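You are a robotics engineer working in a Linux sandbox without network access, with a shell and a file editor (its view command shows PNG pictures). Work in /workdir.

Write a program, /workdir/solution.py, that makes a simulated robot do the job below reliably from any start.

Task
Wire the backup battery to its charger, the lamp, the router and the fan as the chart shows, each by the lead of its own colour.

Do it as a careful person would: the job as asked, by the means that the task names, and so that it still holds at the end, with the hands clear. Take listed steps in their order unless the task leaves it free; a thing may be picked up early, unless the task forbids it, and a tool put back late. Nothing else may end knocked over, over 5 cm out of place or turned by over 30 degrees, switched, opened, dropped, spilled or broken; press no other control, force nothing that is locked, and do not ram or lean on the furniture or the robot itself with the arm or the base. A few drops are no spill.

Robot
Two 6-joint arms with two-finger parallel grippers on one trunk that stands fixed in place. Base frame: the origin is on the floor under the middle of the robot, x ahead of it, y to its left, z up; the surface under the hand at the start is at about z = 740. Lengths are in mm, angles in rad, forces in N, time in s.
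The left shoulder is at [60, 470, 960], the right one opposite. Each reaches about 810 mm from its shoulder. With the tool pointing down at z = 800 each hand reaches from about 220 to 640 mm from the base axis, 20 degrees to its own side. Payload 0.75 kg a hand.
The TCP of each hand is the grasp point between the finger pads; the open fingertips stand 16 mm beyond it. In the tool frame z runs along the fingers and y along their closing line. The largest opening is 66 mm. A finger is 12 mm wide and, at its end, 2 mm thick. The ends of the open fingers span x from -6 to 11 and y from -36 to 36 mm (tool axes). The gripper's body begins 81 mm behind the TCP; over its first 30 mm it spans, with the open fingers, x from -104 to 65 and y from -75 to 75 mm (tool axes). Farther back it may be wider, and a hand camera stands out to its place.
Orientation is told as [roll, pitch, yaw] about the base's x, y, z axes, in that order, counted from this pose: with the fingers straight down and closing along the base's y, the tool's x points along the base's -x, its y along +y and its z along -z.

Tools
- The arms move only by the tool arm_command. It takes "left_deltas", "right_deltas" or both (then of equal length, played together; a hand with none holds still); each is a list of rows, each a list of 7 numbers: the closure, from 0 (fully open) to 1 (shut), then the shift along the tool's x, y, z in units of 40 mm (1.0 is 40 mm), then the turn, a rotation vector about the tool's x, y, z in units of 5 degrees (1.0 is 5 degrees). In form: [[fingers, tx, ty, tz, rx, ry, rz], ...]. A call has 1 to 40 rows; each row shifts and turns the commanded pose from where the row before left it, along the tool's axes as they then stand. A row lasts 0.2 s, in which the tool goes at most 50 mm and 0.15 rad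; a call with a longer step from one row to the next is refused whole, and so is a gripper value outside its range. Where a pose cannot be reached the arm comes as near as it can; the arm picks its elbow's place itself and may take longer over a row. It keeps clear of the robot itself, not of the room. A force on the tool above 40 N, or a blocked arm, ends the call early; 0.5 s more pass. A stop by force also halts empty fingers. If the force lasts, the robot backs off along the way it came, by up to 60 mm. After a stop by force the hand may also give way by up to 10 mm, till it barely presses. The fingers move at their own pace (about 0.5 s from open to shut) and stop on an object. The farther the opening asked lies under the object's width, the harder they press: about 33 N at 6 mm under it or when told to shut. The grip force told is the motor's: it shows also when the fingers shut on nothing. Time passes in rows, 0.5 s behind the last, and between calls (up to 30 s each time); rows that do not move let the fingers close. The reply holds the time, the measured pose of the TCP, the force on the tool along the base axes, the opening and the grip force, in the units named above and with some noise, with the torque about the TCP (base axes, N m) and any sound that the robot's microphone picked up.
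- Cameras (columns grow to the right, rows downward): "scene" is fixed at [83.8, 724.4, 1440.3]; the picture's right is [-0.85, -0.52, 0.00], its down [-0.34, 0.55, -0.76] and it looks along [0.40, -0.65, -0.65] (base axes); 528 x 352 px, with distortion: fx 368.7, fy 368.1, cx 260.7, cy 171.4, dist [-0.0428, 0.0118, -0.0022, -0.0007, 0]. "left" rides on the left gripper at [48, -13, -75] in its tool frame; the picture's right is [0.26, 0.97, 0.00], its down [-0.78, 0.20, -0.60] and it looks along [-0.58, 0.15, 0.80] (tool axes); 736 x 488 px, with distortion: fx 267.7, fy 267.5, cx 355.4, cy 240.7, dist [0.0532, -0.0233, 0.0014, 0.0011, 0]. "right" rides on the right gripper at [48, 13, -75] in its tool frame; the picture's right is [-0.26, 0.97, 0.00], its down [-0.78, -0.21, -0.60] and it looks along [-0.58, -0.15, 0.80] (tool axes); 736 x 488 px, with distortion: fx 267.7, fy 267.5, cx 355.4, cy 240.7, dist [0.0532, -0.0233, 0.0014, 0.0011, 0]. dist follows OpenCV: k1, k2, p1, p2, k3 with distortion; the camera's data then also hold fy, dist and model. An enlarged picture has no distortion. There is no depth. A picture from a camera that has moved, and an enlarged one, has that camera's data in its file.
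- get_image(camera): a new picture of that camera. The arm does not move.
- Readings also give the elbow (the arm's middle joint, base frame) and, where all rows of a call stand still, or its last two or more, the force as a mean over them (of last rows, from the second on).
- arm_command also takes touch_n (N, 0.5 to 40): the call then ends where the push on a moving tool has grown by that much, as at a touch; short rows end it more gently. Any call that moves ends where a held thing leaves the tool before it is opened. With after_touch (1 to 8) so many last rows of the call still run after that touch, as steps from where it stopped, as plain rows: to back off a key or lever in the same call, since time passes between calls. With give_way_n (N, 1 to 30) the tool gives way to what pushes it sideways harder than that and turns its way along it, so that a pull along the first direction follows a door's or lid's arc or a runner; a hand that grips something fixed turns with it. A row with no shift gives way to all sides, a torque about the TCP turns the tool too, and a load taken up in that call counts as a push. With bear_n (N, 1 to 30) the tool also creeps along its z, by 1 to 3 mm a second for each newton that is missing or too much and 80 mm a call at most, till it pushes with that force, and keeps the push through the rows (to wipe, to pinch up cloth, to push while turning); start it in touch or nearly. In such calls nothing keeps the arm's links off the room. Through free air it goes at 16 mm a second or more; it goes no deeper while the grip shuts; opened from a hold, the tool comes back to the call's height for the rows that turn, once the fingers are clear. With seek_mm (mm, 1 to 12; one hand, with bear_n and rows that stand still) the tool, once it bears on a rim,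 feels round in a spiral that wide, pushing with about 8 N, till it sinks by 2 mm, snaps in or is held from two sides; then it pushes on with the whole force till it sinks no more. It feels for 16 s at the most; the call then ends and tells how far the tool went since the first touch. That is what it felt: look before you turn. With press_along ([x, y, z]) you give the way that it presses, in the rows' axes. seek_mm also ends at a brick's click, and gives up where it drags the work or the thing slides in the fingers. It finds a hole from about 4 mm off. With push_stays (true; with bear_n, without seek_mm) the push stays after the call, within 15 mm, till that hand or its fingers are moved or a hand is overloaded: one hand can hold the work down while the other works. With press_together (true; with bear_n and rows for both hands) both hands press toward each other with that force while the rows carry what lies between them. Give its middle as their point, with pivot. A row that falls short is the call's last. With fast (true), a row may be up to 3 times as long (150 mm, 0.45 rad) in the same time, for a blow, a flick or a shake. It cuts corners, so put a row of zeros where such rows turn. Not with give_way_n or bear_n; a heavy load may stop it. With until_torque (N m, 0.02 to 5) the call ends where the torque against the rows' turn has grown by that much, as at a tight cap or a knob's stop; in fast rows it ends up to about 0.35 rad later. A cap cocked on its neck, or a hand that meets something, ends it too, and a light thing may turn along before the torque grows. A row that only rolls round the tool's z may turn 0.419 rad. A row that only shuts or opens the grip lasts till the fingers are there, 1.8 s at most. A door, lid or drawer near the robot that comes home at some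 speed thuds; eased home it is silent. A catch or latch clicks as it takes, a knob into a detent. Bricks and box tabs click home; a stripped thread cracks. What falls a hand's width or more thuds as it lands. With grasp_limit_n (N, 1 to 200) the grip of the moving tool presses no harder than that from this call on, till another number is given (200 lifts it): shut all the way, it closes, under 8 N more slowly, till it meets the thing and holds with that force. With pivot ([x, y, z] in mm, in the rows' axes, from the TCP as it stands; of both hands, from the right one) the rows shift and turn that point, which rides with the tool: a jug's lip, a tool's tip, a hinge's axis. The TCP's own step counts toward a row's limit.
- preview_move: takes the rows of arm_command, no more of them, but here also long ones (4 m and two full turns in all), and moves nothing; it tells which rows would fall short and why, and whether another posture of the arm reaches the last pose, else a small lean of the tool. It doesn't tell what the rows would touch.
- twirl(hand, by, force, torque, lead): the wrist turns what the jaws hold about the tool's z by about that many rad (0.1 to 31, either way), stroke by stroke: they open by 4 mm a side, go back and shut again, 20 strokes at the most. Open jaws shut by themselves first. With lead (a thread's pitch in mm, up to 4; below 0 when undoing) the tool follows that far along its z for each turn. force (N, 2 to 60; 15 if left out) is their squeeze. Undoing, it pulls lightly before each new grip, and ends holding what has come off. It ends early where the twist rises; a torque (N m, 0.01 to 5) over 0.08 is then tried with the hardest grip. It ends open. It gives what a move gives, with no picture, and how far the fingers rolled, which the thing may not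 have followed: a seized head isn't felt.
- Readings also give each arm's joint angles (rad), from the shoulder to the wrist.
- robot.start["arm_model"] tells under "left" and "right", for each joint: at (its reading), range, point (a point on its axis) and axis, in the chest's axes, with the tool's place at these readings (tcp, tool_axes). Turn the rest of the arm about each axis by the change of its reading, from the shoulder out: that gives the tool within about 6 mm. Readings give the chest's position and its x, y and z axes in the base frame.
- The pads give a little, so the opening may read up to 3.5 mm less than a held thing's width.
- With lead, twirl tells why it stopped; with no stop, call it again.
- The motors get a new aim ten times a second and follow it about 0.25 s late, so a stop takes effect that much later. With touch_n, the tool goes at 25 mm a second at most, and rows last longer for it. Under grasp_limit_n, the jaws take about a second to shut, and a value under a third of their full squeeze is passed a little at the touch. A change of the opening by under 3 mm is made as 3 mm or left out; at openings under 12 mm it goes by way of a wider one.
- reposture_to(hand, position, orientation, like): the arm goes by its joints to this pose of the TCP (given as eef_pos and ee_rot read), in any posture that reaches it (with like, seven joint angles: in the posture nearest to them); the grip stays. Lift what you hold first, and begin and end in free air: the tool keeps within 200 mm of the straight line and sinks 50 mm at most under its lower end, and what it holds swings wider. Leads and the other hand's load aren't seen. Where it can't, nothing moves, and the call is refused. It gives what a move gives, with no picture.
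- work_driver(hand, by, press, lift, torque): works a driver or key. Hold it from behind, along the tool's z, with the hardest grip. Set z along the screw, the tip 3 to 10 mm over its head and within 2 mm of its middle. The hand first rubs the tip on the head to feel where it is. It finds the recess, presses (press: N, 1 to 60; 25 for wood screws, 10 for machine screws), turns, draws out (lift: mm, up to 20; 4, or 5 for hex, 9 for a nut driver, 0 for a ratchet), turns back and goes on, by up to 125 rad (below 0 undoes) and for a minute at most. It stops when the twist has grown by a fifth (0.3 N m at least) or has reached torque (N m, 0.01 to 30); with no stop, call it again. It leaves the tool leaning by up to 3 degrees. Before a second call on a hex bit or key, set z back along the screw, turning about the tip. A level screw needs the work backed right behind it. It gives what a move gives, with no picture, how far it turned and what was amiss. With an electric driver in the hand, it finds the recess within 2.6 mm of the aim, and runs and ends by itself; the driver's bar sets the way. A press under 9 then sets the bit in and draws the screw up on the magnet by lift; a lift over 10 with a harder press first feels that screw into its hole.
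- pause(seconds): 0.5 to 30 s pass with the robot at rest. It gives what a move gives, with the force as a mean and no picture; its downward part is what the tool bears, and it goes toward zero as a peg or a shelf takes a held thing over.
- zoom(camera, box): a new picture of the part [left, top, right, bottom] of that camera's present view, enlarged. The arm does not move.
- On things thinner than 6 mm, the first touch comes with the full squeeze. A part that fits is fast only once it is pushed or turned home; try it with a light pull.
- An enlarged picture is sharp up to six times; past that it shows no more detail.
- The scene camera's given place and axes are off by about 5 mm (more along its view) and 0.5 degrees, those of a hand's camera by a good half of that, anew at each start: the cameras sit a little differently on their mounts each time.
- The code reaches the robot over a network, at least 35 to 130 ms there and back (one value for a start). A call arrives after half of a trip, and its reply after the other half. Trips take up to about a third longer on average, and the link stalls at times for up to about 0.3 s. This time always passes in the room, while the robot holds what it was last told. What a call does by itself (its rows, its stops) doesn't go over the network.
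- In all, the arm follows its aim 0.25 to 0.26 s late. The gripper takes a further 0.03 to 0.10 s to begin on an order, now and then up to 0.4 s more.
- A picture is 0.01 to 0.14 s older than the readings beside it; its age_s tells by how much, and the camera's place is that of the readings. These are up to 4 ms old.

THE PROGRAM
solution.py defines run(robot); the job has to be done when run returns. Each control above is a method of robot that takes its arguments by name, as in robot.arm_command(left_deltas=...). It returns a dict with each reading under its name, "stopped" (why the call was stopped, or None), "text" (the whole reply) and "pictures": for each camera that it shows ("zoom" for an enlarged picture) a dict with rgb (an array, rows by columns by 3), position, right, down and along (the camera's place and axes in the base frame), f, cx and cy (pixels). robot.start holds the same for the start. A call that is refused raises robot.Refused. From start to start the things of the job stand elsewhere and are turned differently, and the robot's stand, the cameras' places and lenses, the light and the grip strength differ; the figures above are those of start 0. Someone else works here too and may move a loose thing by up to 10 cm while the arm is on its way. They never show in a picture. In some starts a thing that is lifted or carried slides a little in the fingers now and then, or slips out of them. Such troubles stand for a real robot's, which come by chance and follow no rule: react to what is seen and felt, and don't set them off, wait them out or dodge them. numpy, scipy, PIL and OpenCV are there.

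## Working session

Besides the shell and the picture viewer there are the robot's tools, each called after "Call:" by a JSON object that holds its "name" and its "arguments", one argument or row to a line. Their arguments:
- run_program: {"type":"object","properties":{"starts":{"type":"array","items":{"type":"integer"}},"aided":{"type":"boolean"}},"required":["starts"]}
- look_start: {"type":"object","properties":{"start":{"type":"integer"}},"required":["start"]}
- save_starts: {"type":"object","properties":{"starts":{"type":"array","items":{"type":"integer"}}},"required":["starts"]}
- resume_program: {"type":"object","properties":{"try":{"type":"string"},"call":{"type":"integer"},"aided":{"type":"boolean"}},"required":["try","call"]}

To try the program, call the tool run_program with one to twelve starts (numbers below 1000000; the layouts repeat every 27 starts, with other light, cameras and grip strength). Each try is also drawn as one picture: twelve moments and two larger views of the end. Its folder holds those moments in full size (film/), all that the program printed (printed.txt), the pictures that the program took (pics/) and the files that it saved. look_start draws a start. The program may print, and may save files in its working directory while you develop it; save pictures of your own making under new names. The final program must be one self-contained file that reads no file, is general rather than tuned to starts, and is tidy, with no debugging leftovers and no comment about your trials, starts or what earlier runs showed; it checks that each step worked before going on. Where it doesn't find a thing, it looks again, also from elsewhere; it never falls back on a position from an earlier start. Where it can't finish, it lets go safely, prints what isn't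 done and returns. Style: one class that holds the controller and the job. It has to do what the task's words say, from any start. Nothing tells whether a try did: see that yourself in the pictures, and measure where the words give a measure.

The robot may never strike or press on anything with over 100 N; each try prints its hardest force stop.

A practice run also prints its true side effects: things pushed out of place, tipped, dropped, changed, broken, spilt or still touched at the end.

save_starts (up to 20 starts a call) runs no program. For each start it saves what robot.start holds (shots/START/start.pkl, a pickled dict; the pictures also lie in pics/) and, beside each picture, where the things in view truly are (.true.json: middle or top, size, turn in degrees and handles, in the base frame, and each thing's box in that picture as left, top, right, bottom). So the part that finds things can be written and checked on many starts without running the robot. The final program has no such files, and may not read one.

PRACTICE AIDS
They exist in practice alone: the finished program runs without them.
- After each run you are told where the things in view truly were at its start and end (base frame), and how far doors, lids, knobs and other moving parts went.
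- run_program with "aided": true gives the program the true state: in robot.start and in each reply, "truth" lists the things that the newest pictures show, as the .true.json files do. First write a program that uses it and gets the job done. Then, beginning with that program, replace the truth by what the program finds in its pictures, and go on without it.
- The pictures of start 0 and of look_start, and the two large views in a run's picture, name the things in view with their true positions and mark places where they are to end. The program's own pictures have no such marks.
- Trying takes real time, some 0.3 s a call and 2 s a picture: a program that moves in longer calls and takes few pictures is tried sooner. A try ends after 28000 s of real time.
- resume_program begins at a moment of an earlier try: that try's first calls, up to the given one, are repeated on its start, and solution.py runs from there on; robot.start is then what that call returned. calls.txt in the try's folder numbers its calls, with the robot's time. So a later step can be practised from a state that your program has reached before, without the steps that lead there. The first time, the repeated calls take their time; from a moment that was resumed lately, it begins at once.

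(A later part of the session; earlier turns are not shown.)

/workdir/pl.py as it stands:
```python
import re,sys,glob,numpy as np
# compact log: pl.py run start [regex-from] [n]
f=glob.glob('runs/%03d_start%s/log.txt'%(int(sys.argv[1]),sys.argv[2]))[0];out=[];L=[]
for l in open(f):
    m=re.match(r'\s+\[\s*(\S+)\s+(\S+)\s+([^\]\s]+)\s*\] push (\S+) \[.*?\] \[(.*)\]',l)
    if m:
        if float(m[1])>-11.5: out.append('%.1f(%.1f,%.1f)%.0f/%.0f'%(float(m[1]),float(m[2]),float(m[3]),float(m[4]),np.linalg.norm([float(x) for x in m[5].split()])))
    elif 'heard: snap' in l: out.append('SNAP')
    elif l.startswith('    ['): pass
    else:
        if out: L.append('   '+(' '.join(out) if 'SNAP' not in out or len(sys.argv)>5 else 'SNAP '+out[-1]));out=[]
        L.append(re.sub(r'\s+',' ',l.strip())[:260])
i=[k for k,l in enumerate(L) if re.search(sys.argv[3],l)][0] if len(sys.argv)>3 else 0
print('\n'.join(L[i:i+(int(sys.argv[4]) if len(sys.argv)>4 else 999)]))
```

Call:
{"name": "run_program", "arguments": {
  "starts": [39,28,29,31,32,34,35,37,38,40,42,45]
}}

```text
start 39: the program ran to its end; ended at 706 s after 458 calls; force stops 0; side effects: none; picture: runs/027_start39/film.png
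truly, at the start (base frame, mm): red lead middle [280.0, 226.0, 743.0]; red plug middle [366.0, 374.0, 746.0], turned -82.0 degrees; red plug middle [411.0, 67.0, 746.0], turned -82.0 degrees; yellow lead middle [240.0, 265.0, 743.0]; yellow plug middle [359.0, 303.0, 746.0], turned -121.0 degrees; yellow plug middle [261.0, 141.0, 747.0], turned -121.0 degrees; white lead middle [345.0, -87.0, 743.0]; white plug middle [390.0, -205.0, 746.0], turned -110.0 degrees; white plug middle [455.0, -26.0, 746.0], turned -110.0 degrees; blue lead middle [318.0, -137.0, 742.0]; blue plug middle [445.0, -282.0, 746.0], turned -85.0 degrees; blue plug middle [421.0, 26.0, 746.0], turned -85.0 degrees
truly, at the end (base frame, mm): red lead middle [365.0, 330.0, 757.0]; red plug middle [464.0, 453.0, 782.0], turned -85.0 degrees; red plug middle [488.0, 182.0, 782.0], turned -85.0 degrees; yellow lead middle [402.0, 214.0, 767.0]; yellow plug middle [476.0, 314.0, 782.0], turned -85.0 degrees; yellow plug middle [492.0, 130.0, 782.0], turned -85.0 degrees; white lead middle [423.0, -22.0, 769.0]; white plug middle [513.0, -107.0, 782.0], turned -85.0 degrees; white plug middle [497.0, 79.0, 782.0], turned -85.0 degrees; blue lead middle [393.0, -123.0, 754.0]; blue plug middle [525.0, -244.0, 781.0], turned -85.0 degrees; blue plug middle [501.0, 27.0, 782.0], turned -85.0 degrees
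All four leads are plugged in.

start 28: the program ran to its end; ended at 681 s after 432 calls; force stops 1, the hardest at 40 N; side effects: none; picture: runs/027_start28/film.png
truly, at the start (base frame, mm): red lead middle [286.0, 64.0, 743.0]; red plug middle [359.0, 244.0, 747.0], turned -75.0 degrees; red plug middle [436.0, -57.0, 746.0], turned -76.0 degrees; yellow lead middle [323.0, 195.0, 743.0]; yellow plug middle [356.0, 316.0, 746.0], turned -65.0 degrees; yellow plug middle [438.0, 145.0, 746.0], turned -64.0 degrees; white lead middle [345.0, -222.0, 743.0]; white plug middle [387.0, -342.0, 746.0], turned -111.0 degrees; white plug middle [456.0, -165.0, 746.0], turned -112.0 degrees; blue lead middle [330.0, -284.0, 742.0]; blue plug middle [468.0, -422.0, 746.0], turned -82.0 degrees; blue plug middle [425.0, -115.0, 746.0], turned -82.0 degrees
truly, at the end (base frame, mm): red lead middle [372.0, 182.0, 754.0]; red plug middle [475.0, 334.0, 782.0], turned -83.0 degrees; red plug middle [507.0, 63.0, 782.0], turned -83.0 degrees; yellow lead middle [422.0, 95.0, 766.0]; yellow plug middle [491.0, 195.0, 782.0], turned -84.0 degrees; yellow plug middle [513.0, 12.0, 782.0], turned -84.0 degrees; white lead middle [448.0, -141.0, 769.0]; white plug middle [541.0, -224.0, 782.0], turned -83.0 degrees; white plug middle [519.0, -40.0, 782.0], turned -83.0 degrees; blue lead middle [420.0, -238.0, 754.0]; blue plug middle [557.0, -362.0, 782.0], turned -82.0 degrees; blue plug middle [525.0, -91.0, 782.0], turned -83.0 degrees
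   >> t=134 stopped in row 3 (right hand): the force on the tool passe
All four leads are plugged in.

start 29: the program ran to its end; ended at 651 s after 418 calls; force stops 0; side effects: none; picture: runs/027_start29/film.png
truly, at the start (base frame, mm): red lead middle [316.0, 230.0, 743.0]; red plug middle [412.0, 395.0, 746.0], turned -81.0 degrees; red plug middle [449.0, 89.0, 746.0], turned -84.0 degrees; yellow lead middle [312.0, 239.0, 744.0]; yellow plug middle [420.0, 317.0, 746.0], turned -98.0 degrees; yellow plug middle [367.0, 132.0, 747.0], turned -100.0 degrees; white lead middle [352.0, -244.0, 743.0]; white plug middle [458.0, -311.0, 746.0], turned -74.0 degrees; white plug middle [404.0, -129.0, 746.0], turned -74.0 degrees; blue lead middle [311.0, -204.0, 742.0]; blue plug middle [378.0, -386.0, 746.0], turned -107.0 degrees; blue plug middle [466.0, -89.0, 746.0], turned -107.0 degrees
truly, at the end (base frame, mm): red lead middle [405.0, 218.0, 756.0]; red plug middle [527.0, 354.0, 782.0], turned -92.0 degrees; red plug middle [517.0, 82.0, 782.0], turned -92.0 degrees; yellow lead middle [437.0, 124.0, 766.0]; yellow plug middle [522.0, 214.0, 782.0], turned -92.0 degrees; yellow plug middle [516.0, 30.0, 782.0], turned -92.0 degrees; white lead middle [429.0, -111.0, 768.0]; white plug middle [507.0, -208.0, 781.0], turned -92.0 degrees; white plug middle [514.0, -22.0, 782.0], turned -92.0 degrees; blue lead middle [386.0, -208.0, 755.0]; blue plug middle [502.0, -346.0, 781.0], turned -92.0 degrees; blue plug middle [512.0, -74.0, 782.0], turned -92.0 degrees
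All four leads are plugged in.

start 31: the program ran to its end; ended at 644 s after 397 calls; force stops 0; side effects: none; picture: runs/027_start31/film.png
truly, at the start (base frame, mm): red lead middle [269.0, 160.0, 742.0]; red plug middle [296.0, 351.0, 746.0], turned -61.0 degrees; red plug middle [445.0, 79.0, 746.0], turned -61.0 degrees; yellow lead middle [347.0, 229.0, 743.0]; yellow plug middle [413.0, 336.0, 746.0], turned -80.0 degrees; yellow plug middle [445.0, 149.0, 746.0], turned -80.0 degrees; white lead middle [302.0, -200.0, 745.0]; white plug middle [375.0, -297.0, 747.0], turned -91.0 degrees; white plug middle [394.0, -115.0, 746.0], turned -96.0 degrees; blue lead middle [320.0, -170.0, 742.0]; blue plug middle [472.0, -288.0, 746.0], turned -74.0 degrees; blue plug middle [389.0, 10.0, 746.0], turned -72.0 degrees
truly, at the end (base frame, mm): red lead middle [391.0, 208.0, 754.0]; red plug middle [502.0, 354.0, 782.0], turned -87.0 degrees; red plug middle [514.0, 82.0, 782.0], turned -87.0 degrees; yellow lead middle [431.0, 120.0, 767.0]; yellow plug middle [508.0, 214.0, 782.0], turned -87.0 degrees; yellow plug middle [517.0, 30.0, 782.0], turned -88.0 degrees; white lead middle [442.0, -118.0, 765.0]; white plug middle [527.0, -208.0, 781.0], turned -87.0 degrees; white plug middle [519.0, -22.0, 782.0], turned -88.0 degrees; blue lead middle [406.0, -209.0, 754.0]; blue plug middle [534.0, -346.0, 782.0], turned -86.0 degrees; blue plug middle [521.0, -74.0, 781.0], turned -87.0 degrees
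All four leads are plugged in.

start 32: the program ran to its end; ended at 699 s after 452 calls; force stops 1, the hardest at 40 N; side effects: none; picture: runs/027_start32/film.png
truly, at the start (base frame, mm): red lead middle [248.0, 197.0, 725.0]; red plug middle [356.0, 352.0, 746.0], turned -88.0 degrees; red plug middle [364.0, 48.0, 746.0], turned -89.0 degrees; yellow lead middle [376.0, 221.0, 743.0]; yellow plug middle [450.0, 322.0, 746.0], turned -85.0 degrees; yellow plug middle [465.0, 133.0, 746.0], turned -85.0 degrees; white lead middle [353.0, -194.0, 743.0]; white plug middle [417.0, -292.0, 746.0], turned -93.0 degrees; white plug middle [456.0, -120.0, 746.0], turned -100.0 degrees; blue lead middle [329.0, -221.0, 742.0]; blue plug middle [408.0, -399.0, 746.0], turned -104.0 degrees; blue plug middle [468.0, -94.0, 746.0], turned -106.0 degrees
truly, at the end (base frame, mm): red lead middle [417.0, 230.0, 755.0]; red plug middle [541.0, 365.0, 781.0], turned -93.0 degrees; red plug middle [528.0, 93.0, 782.0], turned -93.0 degrees; yellow lead middle [448.0, 139.0, 768.0]; yellow plug middle [534.0, 225.0, 782.0], turned -93.0 degrees; yellow plug middle [525.0, 41.0, 781.0], turned -93.0 degrees; white lead middle [436.0, -99.0, 769.0]; white plug middle [513.0, -196.0, 782.0], turned -93.0 degrees; white plug middle [522.0, -10.0, 782.0], turned -93.0 degrees; blue lead middle [392.0, -195.0, 755.0]; blue plug middle [506.0, -334.0, 782.0], turned -92.0 degrees; blue plug middle [520.0, -62.0, 782.0], turned -93.0 degrees
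   >> t=154 stopped in row 3 (left hand): the force on the tool passed
All four leads are plugged in.

start 34: the program ran to its end; ended at 742 s after 461 calls; force stops 0; side effects: none; picture: runs/027_start34/film.png
truly, at the start (base frame, mm): red lead middle [221.0, 100.0, 726.0]; red plug middle [338.0, 248.0, 746.0], turned -92.0 degrees; red plug middle [328.0, -55.0, 746.0], turned -92.0 degrees; yellow lead middle [334.0, 105.0, 743.0]; yellow plug middle [427.0, 190.0, 746.0], turned -97.0 degrees; yellow plug middle [406.0, 2.0, 746.0], turned -96.0 degrees; white lead middle [309.0, -283.0, 743.0]; white plug middle [379.0, -388.0, 746.0], turned -97.0 degrees; white plug middle [403.0, -199.0, 746.0], turned -97.0 degrees; blue lead middle [301.0, -289.0, 742.0]; blue plug middle [397.0, -456.0, 746.0], turned -97.0 degrees; blue plug middle [434.0, -149.0, 746.0], turned -97.0 degrees
truly, at the end (base frame, mm): red lead middle [386.0, 122.0, 755.0]; red plug middle [513.0, 252.0, 781.0], turned -94.0 degrees; red plug middle [494.0, -20.0, 782.0], turned -94.0 degrees; yellow lead middle [414.0, 24.0, 771.0]; yellow plug middle [503.0, 112.0, 782.0], turned -95.0 degrees; yellow plug middle [491.0, -72.0, 781.0], turned -93.0 degrees; white lead middle [399.0, -211.0, 769.0]; white plug middle [475.0, -309.0, 782.0], turned -94.0 degrees; white plug middle [487.0, -123.0, 782.0], turned -94.0 degrees; blue lead middle [355.0, -302.0, 755.0]; blue plug middle [466.0, -447.0, 781.0], turned -93.0 degrees; blue plug middle [484.0, -175.0, 782.0], turned -94.0 degrees
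All four leads are plugged in.

start 35: the program ran to its end; ended at 706 s after 457 calls; force stops 0; side effects: none; picture: runs/027_start35/film.png
truly, at the start (base frame, mm): red lead middle [353.0, 274.0, 743.0]; red plug middle [443.0, 442.0, 746.0], turned -84.0 degrees; red plug middle [488.0, 135.0, 746.0], turned -82.0 degrees; yellow lead middle [326.0, 345.0, 743.0]; yellow plug middle [445.0, 399.0, 746.0], turned -112.0 degrees; yellow plug middle [359.0, 228.0, 747.0], turned -111.0 degrees; white lead middle [346.0, -18.0, 743.0]; white plug middle [426.0, -116.0, 746.0], turned -92.0 degrees; white plug middle [432.0, 74.0, 746.0], turned -92.0 degrees; blue lead middle [325.0, -152.0, 743.0]; blue plug middle [471.0, -279.0, 746.0], turned -77.0 degrees; blue plug middle [405.0, 23.0, 746.0], turned -77.0 degrees
truly, at the end (base frame, mm): red lead middle [418.0, 268.0, 756.0]; red plug middle [500.0, 436.0, 782.0], turned -84.0 degrees; red plug middle [527.0, 165.0, 781.0], turned -83.0 degrees; yellow lead middle [442.0, 203.0, 764.0]; yellow plug middle [514.0, 297.0, 782.0], turned -85.0 degrees; yellow plug middle [533.0, 114.0, 782.0], turned -84.0 degrees; white lead middle [465.0, -39.0, 768.0]; white plug middle [556.0, -123.0, 782.0], turned -84.0 degrees; white plug middle [538.0, 62.0, 781.0], turned -85.0 degrees; blue lead middle [436.0, -139.0, 757.0]; blue plug middle [570.0, -260.0, 782.0], turned -84.0 degrees; blue plug middle [543.0, 10.0, 782.0], turned -85.0 degrees
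>> miss 1 namespace(home=False, inside=np.False_, firm=np.False_)
>> miss 1 namespace(home=False, inside=np.False_, firm=np.False_)
All four leads are plugged in.

start 37: the program ran to its end; ended at 695 s after 431 calls; force stops 0; side effects: none; picture: runs/027_start37/film.png
truly, at the start (base frame, mm): red lead middle [342.0, 249.0, 742.0]; red plug middle [450.0, 410.0, 746.0], turned -87.0 degrees; red plug middle [465.0, 100.0, 746.0], turned -86.0 degrees; yellow lead middle [297.0, 167.0, 744.0]; yellow plug middle [414.0, 200.0, 746.0], turned -127.0 degrees; yellow plug middle [314.0, 38.0, 746.0], turned -126.0 degrees; white lead middle [282.0, -187.0, 743.0]; white plug middle [353.0, -291.0, 746.0], turned -97.0 degrees; white plug middle [375.0, -102.0, 746.0], turned -97.0 degrees; blue lead middle [263.0, -181.0, 742.0]; blue plug middle [355.0, -351.0, 746.0], turned -98.0 degrees; blue plug middle [400.0, -44.0, 746.0], turned -98.0 degrees
truly, at the end (base frame, mm): red lead middle [404.0, 234.0, 755.0]; red plug middle [537.0, 358.0, 782.0], turned -96.0 degrees; red plug middle [510.0, 87.0, 782.0], turned -96.0 degrees; yellow lead middle [433.0, 136.0, 768.0]; yellow plug middle [524.0, 219.0, 782.0], turned -96.0 degrees; yellow plug middle [505.0, 35.0, 782.0], turned -96.0 degrees; white lead middle [409.0, -98.0, 770.0]; white plug middle [481.0, -201.0, 782.0], turned -96.0 degrees; white plug middle [499.0, -17.0, 782.0], turned -94.0 degrees; blue lead middle [360.0, -194.0, 756.0]; blue plug middle [467.0, -339.0, 782.0], turned -96.0 degrees; blue plug middle [495.0, -68.0, 782.0], turned -95.0 degrees
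All four leads are plugged in.

start 38: the program ran to its end; ended at 649 s after 422 calls; force stops 0; side effects: none; picture: runs/027_start38/film.png
truly, at the start (base frame, mm): red lead middle [308.0, 203.0, 742.0]; red plug middle [384.0, 380.0, 746.0], turned -76.0 degrees; red plug middle [457.0, 79.0, 746.0], turned -76.0 degrees; yellow lead middle [354.0, 220.0, 743.0]; yellow plug middle [409.0, 333.0, 746.0], turned -75.0 degrees; yellow plug middle [458.0, 149.0, 746.0], turned -75.0 degrees; white lead middle [363.0, -251.0, 743.0]; white plug middle [448.0, -344.0, 746.0], turned -88.0 degrees; white plug middle [443.0, -154.0, 746.0], turned -88.0 degrees; blue lead middle [295.0, -265.0, 742.0]; blue plug middle [445.0, -387.0, 746.0], turned -76.0 degrees; blue plug middle [368.0, -87.0, 746.0], turned -76.0 degrees; wiring chart middle [755.0, -83.0, 873.0], turned -94.0 degrees
truly, at the end (base frame, mm): red lead middle [372.0, 210.0, 755.0]; red plug middle [492.0, 349.0, 782.0], turned -90.0 degrees; red plug middle [491.0, 77.0, 782.0], turned -90.0 degrees; yellow lead middle [409.0, 118.0, 767.0]; yellow plug middle [491.0, 209.0, 782.0], turned -90.0 degrees; yellow plug middle [491.0, 25.0, 782.0], turned -90.0 degrees; white lead middle [409.0, -120.0, 765.0]; white plug middle [490.0, -213.0, 781.0], turned -90.0 degrees; white plug middle [491.0, -27.0, 782.0], turned -90.0 degrees; blue lead middle [369.0, -215.0, 755.0]; blue plug middle [490.0, -351.0, 782.0], turned -90.0 degrees; blue plug middle [490.0, -79.0, 781.0], turned -90.0 degrees
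All four leads are plugged in.

start 40: the program ran to its end; ended at 696 s after 451 calls; force stops 2, the hardest at 40 N; side effects: none; picture: runs/027_start40/film.png
truly, at the start (base frame, mm): red lead middle [292.0, 230.0, 743.0]; red plug middle [397.0, 392.0, 746.0], turned -86.0 degrees; red plug middle [418.0, 83.0, 747.0], turned -86.0 degrees; yellow lead middle [365.0, 141.0, 743.0]; yellow plug middle [374.0, 267.0, 746.0], turned -53.0 degrees; yellow plug middle [488.0, 115.0, 746.0], turned -53.0 degrees; white lead middle [413.0, -268.0, 744.0]; white plug middle [503.0, -359.0, 746.0], turned -89.0 degrees; white plug middle [489.0, -169.0, 746.0], turned -87.0 degrees; blue lead middle [302.0, -179.0, 741.0]; blue plug middle [477.0, -260.0, 746.0], turned -63.0 degrees; blue plug middle [330.0, 11.0, 746.0], turned -62.0 degrees
truly, at the end (base frame, mm): red lead middle [400.0, 192.0, 753.0]; red plug middle [499.0, 345.0, 782.0], turned -83.0 degrees; red plug middle [529.0, 74.0, 781.0], turned -83.0 degrees; yellow lead middle [446.0, 106.0, 763.0]; yellow plug middle [515.0, 206.0, 782.0], turned -84.0 degrees; yellow plug middle [535.0, 23.0, 782.0], turned -84.0 degrees; white lead middle [471.0, -130.0, 765.0]; white plug middle [562.0, -213.0, 782.0], turned -84.0 degrees; white plug middle [541.0, -29.0, 781.0], turned -83.0 degrees; blue lead middle [442.0, -227.0, 755.0]; blue plug middle [578.0, -351.0, 782.0], turned -83.0 degrees; blue plug middle [547.0, -80.0, 782.0], turned -84.0 degrees
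   >> t=513 stopped in row 3 (right hand): the force on the tool passe
   >> t=658 stopped in row 3 (right hand): the force on the tool passe
All four leads are plugged in.

start 42: the program ran to its end; ended at 634 s after 413 calls; force stops 0; side effects: none; picture: runs/027_start42/film.png
truly, at the start (base frame, mm): red lead middle [300.0, 181.0, 743.0]; red plug middle [445.0, 335.0, 746.0], turned -85.0 degrees; red plug middle [394.0, 35.0, 746.0], turned -87.0 degrees; yellow lead middle [280.0, 79.0, 743.0]; yellow plug middle [351.0, 181.0, 746.0], turned -85.0 degrees; yellow plug middle [373.0, -8.0, 746.0], turned -86.0 degrees; white lead middle [341.0, -241.0, 743.0]; white plug middle [413.0, -345.0, 746.0], turned -97.0 degrees; white plug middle [432.0, -157.0, 746.0], turned -99.0 degrees; blue lead middle [331.0, -274.0, 742.0]; blue plug middle [449.0, -429.0, 746.0], turned -95.0 degrees; blue plug middle [448.0, -120.0, 746.0], turned -90.0 degrees
truly, at the end (base frame, mm): red lead middle [371.0, 182.0, 756.0]; red plug middle [493.0, 316.0, 782.0], turned -91.0 degrees; red plug middle [489.0, 44.0, 781.0], turned -91.0 degrees; yellow lead middle [408.0, 87.0, 766.0]; yellow plug middle [491.0, 176.0, 782.0], turned -91.0 degrees; yellow plug middle [488.0, -8.0, 782.0], turned -91.0 degrees; white lead middle [404.0, -152.0, 769.0]; white plug middle [484.0, -246.0, 782.0], turned -91.0 degrees; white plug middle [487.0, -60.0, 782.0], turned -91.0 degrees; blue lead middle [364.0, -247.0, 755.0]; blue plug middle [482.0, -384.0, 781.0], turned -90.0 degrees; blue plug middle [486.0, -112.0, 782.0], turned -91.0 degrees
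All four leads are plugged in.

start 45: the program ran to its end; ended at 815 s after 496 calls; force stops 0; side effects: none; picture: runs/027_start45/film.png
truly, at the start (base frame, mm): red lead middle [292.0, 203.0, 742.0]; red plug middle [387.0, 371.0, 746.0], turned -83.0 degrees; red plug middle [427.0, 64.0, 746.0], turned -83.0 degrees; yellow lead middle [386.0, 267.0, 743.0]; yellow plug middle [503.0, 314.0, 746.0], turned -117.0 degrees; yellow plug middle [416.0, 145.0, 746.0], turned -117.0 degrees; white lead middle [345.0, -245.0, 743.0]; white plug middle [448.0, -317.0, 746.0], turned -76.0 degrees; white plug middle [403.0, -133.0, 746.0], turned -76.0 degrees; blue lead middle [268.0, -147.0, 742.0]; blue plug middle [323.0, -332.0, 746.0], turned -110.0 degrees; blue plug middle [430.0, -41.0, 746.0], turned -110.0 degrees
truly, at the end (base frame, mm): red lead middle [413.0, 218.0, 752.0]; red plug middle [541.0, 353.0, 781.0], turned -93.0 degrees; red plug middle [524.0, 82.0, 782.0], turned -94.0 degrees; yellow lead middle [444.0, 126.0, 770.0]; yellow plug middle [532.0, 213.0, 782.0], turned -94.0 degrees; yellow plug middle [521.0, 30.0, 782.0], turned -93.0 degrees; white lead middle [430.0, -108.0, 768.0]; white plug middle [506.0, -207.0, 782.0], turned -94.0 degrees; white plug middle [517.0, -23.0, 782.0], turned -92.0 degrees; blue lead middle [385.0, -206.0, 756.0]; blue plug middle [497.0, -346.0, 782.0], turned -93.0 degrees; blue plug middle [514.0, -74.0, 782.0], turned -93.0 degrees
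The blue lead: another lead is caught in the fingers.
All four leads are plugged in.
```

```bash
cd /workdir && python pl.py 27 35 '== 1' 22 1 | cut -c1-230 | grep -v -E '^(hover|down|cross|grip)'; python pl.py 26 33 '== 1' 16 1 | cut -c1-230 | grep -v -E '^(hover|down|cross|grip)'; python pl.py 27 45 '== . blue' 40 | cut -c1-150 | grep -E '^(==|haul|cross|The)'
```

```text
== 1 yellow left t 202.8 [454.9 399.07 746.63] [ 0.93 -0.36 0. ] 0.65 9.4 [ 0.07 0.2 2.44 -0.96 -0.22 0.7 ]
held [-9.17 -0.79 22.31] change [-2.91 -0.79 0.76] [ 1. 0.01 -0.03] 0.75
entry 1.2 -0.6 [ 0.37 0.34 2.44 -0.21 -0.52 0.92]
held [-9.3 -0.85 22.46] change [ 0.19 -0.06 -0.04] [ 1. -0.01 0.01] 0.85
ring [-0.09 -0.43 -0.43] 0.85 0.61
   -11.2(-0.7,-0.5)0/10 -11.0(-0.8,-0.6)0/12 -10.3(-0.7,-0.9)1/12 -9.9(-0.5,-1.0)3/16 -9.9(-0.4,-1.1)4/20 -9.9(-0.5,-1.0)7/21 -9.6(-0.4,-0.9)9/22 -9.5(-0.4,-1.1)11/25
>> miss 1 namespace(home=False, inside=np.False_, firm=np.False_)
entry 1.0 -0.6 [ 0.37 0.34 2.43 -0.23 -0.5 0.94]
held [-9.32 -0.82 22.01] change [-0.26 0.03 0.36] [1. 0. 0.01] 0.87
ring [-0.23 -0.4 -0.45] 0.82 0.58
   -10.4(-0.4,-1.1)0/12 -10.2(-0.4,-1.3)0/16 -10.2(-0.5,-1.3)2/18 -10.0(-0.4,-1.5)5/19 -10.0(-0.5,-1.3)7/21 -9.9(-0.4,-1.1)10/22 -9.9(-0.5,-1.2)12/24
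>> miss 1 namespace(home=False, inside=np.False_, firm=np.False_)
entry 1.0 -0.6 [ 0.36 0.34 2.43 -0.26 -0.49 0.97]
held [-9.5 -0.78 21.97] change [0.12 0.04 0.15] [ 1. -0. 0.01] 0.89
ring [-0.18 -0.4 -0.37] 0.86 0.58
   -11.1(-0.3,-0.2)0/11 -10.4(-0.6,-1.0)0/11 -10.0(-0.5,-1.4)2/12 -9.7(-0.5,-1.6)4/14 -9.7(-0.3,-1.6)6/16 -9.3(-0.4,-1.4)8/20 -8.9(0.0,-1.1)10/19 -7.3(0.3,-0.5)12/17 -6.8(0.1,-0.5)12/25 -5.5(0.2,-0.5)14/24 -5.5(0.3,-0.5)15/29 -3.6
== 3 yellow left t 333.7 [395.12 223.34 747.48] [ 0.98 0.19 -0.01] 0.55 3.0 [ 0.91 0.33 2.13 -0.92 0.62 1.85]
== 1 yellow left t 218.0 [410.04 371.19 746.93] [ 0.99 -0.17 -0.01] 0.65 7.0 [ 0.34 0.12 2.59 0.46 -0.23 -0.32]
held [-9.46 0.04 23.56] change [-1.93 0.04 -0.07] [ 1. 0. -0.03] 0.91
entry 1.2 -0.6 [ 0.37 0.29 2.57 -0.2 -0.59 0.9 ]
held [-9.47 0. 23.64] change [ 0.06 -0.04 -0.05] [ 1. -0. 0.] 0.86
ring [-0.69 -0.08 0.01] 0.78 0.64
   -11.5(0.6,-0.2)0/9 -11.3(0.9,-0.9)0/9 -10.7(0.4,-1.4)1/7 -10.4(0.1,-1.8)2/14 -10.4(0.1,-1.8)4/14 -10.2(0.1,-1.9)6/14 -10.4(0.1,-2.1)8/16 -9.8(0.1,-1.8)11/19
>> miss 1 namespace(home=False, inside=np.False_, firm=np.False_)
entry 1.0 -0.6 [ 0.37 0.29 2.56 -0.21 -0.58 0.91]
held [-9.82 0.05 23.17] change [-0.02 0.05 0.59] [1. 0. 0.02] 0.82
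ring [-0.83 0.02 -0. ] 0.89 0.67
   -10.8(-0.3,0.6)1/9 -9.9(-1.1,-0.0)1/12 -8.9(0.1,-0.2)3/15 -8.3(-0.4,-0.4)4/14 -7.4(-0.2,-0.2)6/17 -6.5(-0.2,-0.4)7/19 -5.8(-0.2,-0.3)8/23 -5.2(-0.3,-0.3)10/24 -3.2(-0.3,-0.2)11/20 SNAP -2.1(-0.2,-0.2)11/21 -1.5(-0.3,-0.3)12/29
== 3 yellow left t 318.9 [394.69 186.2 746.79] [ 0.96 0.27 -0.01] 0.55 4.8 [ 0.98 0.42 1.97 2.32 -0.74 -1.28]
== 7 blue right t 504.1 [ 342.16 -337.23 745.9 ] [ 0.94 -0.35 -0. ] 0.65 9.4 [ 0.9 0.15 2.54 1.88 -0.65 -0.76]
cross 0 [ 1.33 0.6 -0.49] skew 0.0
== 5 blue right t 584.2 [449.39 -45.65 747.37] [ 0.97 -0.23 -0.01] 0.55 7.1 [ 1.04 0.8 1.23 -0.62 1.02 1.58]
cross [-14. 1.] -20 [ 4.94 -2.28 1.29] skew 0.0
The blue lead: another lead is caught in the fingers.
== 5 blue right t 631.2 [447.92 -41.14 746.74] [ 1. -0.06 -0.01] 0.35 12.5 [ 0.96 0.79 1.2 -0.36 1. 1.2 ]
cross [-14. 3.] -20 [6.49 0.23 1.67] skew 0.0
haul cost 4.588463068144216
haul right t 684.3 [ 447.17 -111.17 747.07] [ 0.97 -0.24 -0. ] [379.58 -92.89 758.89] [309.71 -88.57 766.89] [ 0.96 0.61 1.52 -0.29 0.94 1.38]
== 5 blue right t 717.4 [380.74 -97.05 746.7 ] [ 0.98 -0.18 -0.01] 0.55 11.2 [ 1.11 0.56 1.7 -0.73 0.86 1.77]
cross 0 [ 0.17 1.22 -1.08] skew 0.0
```

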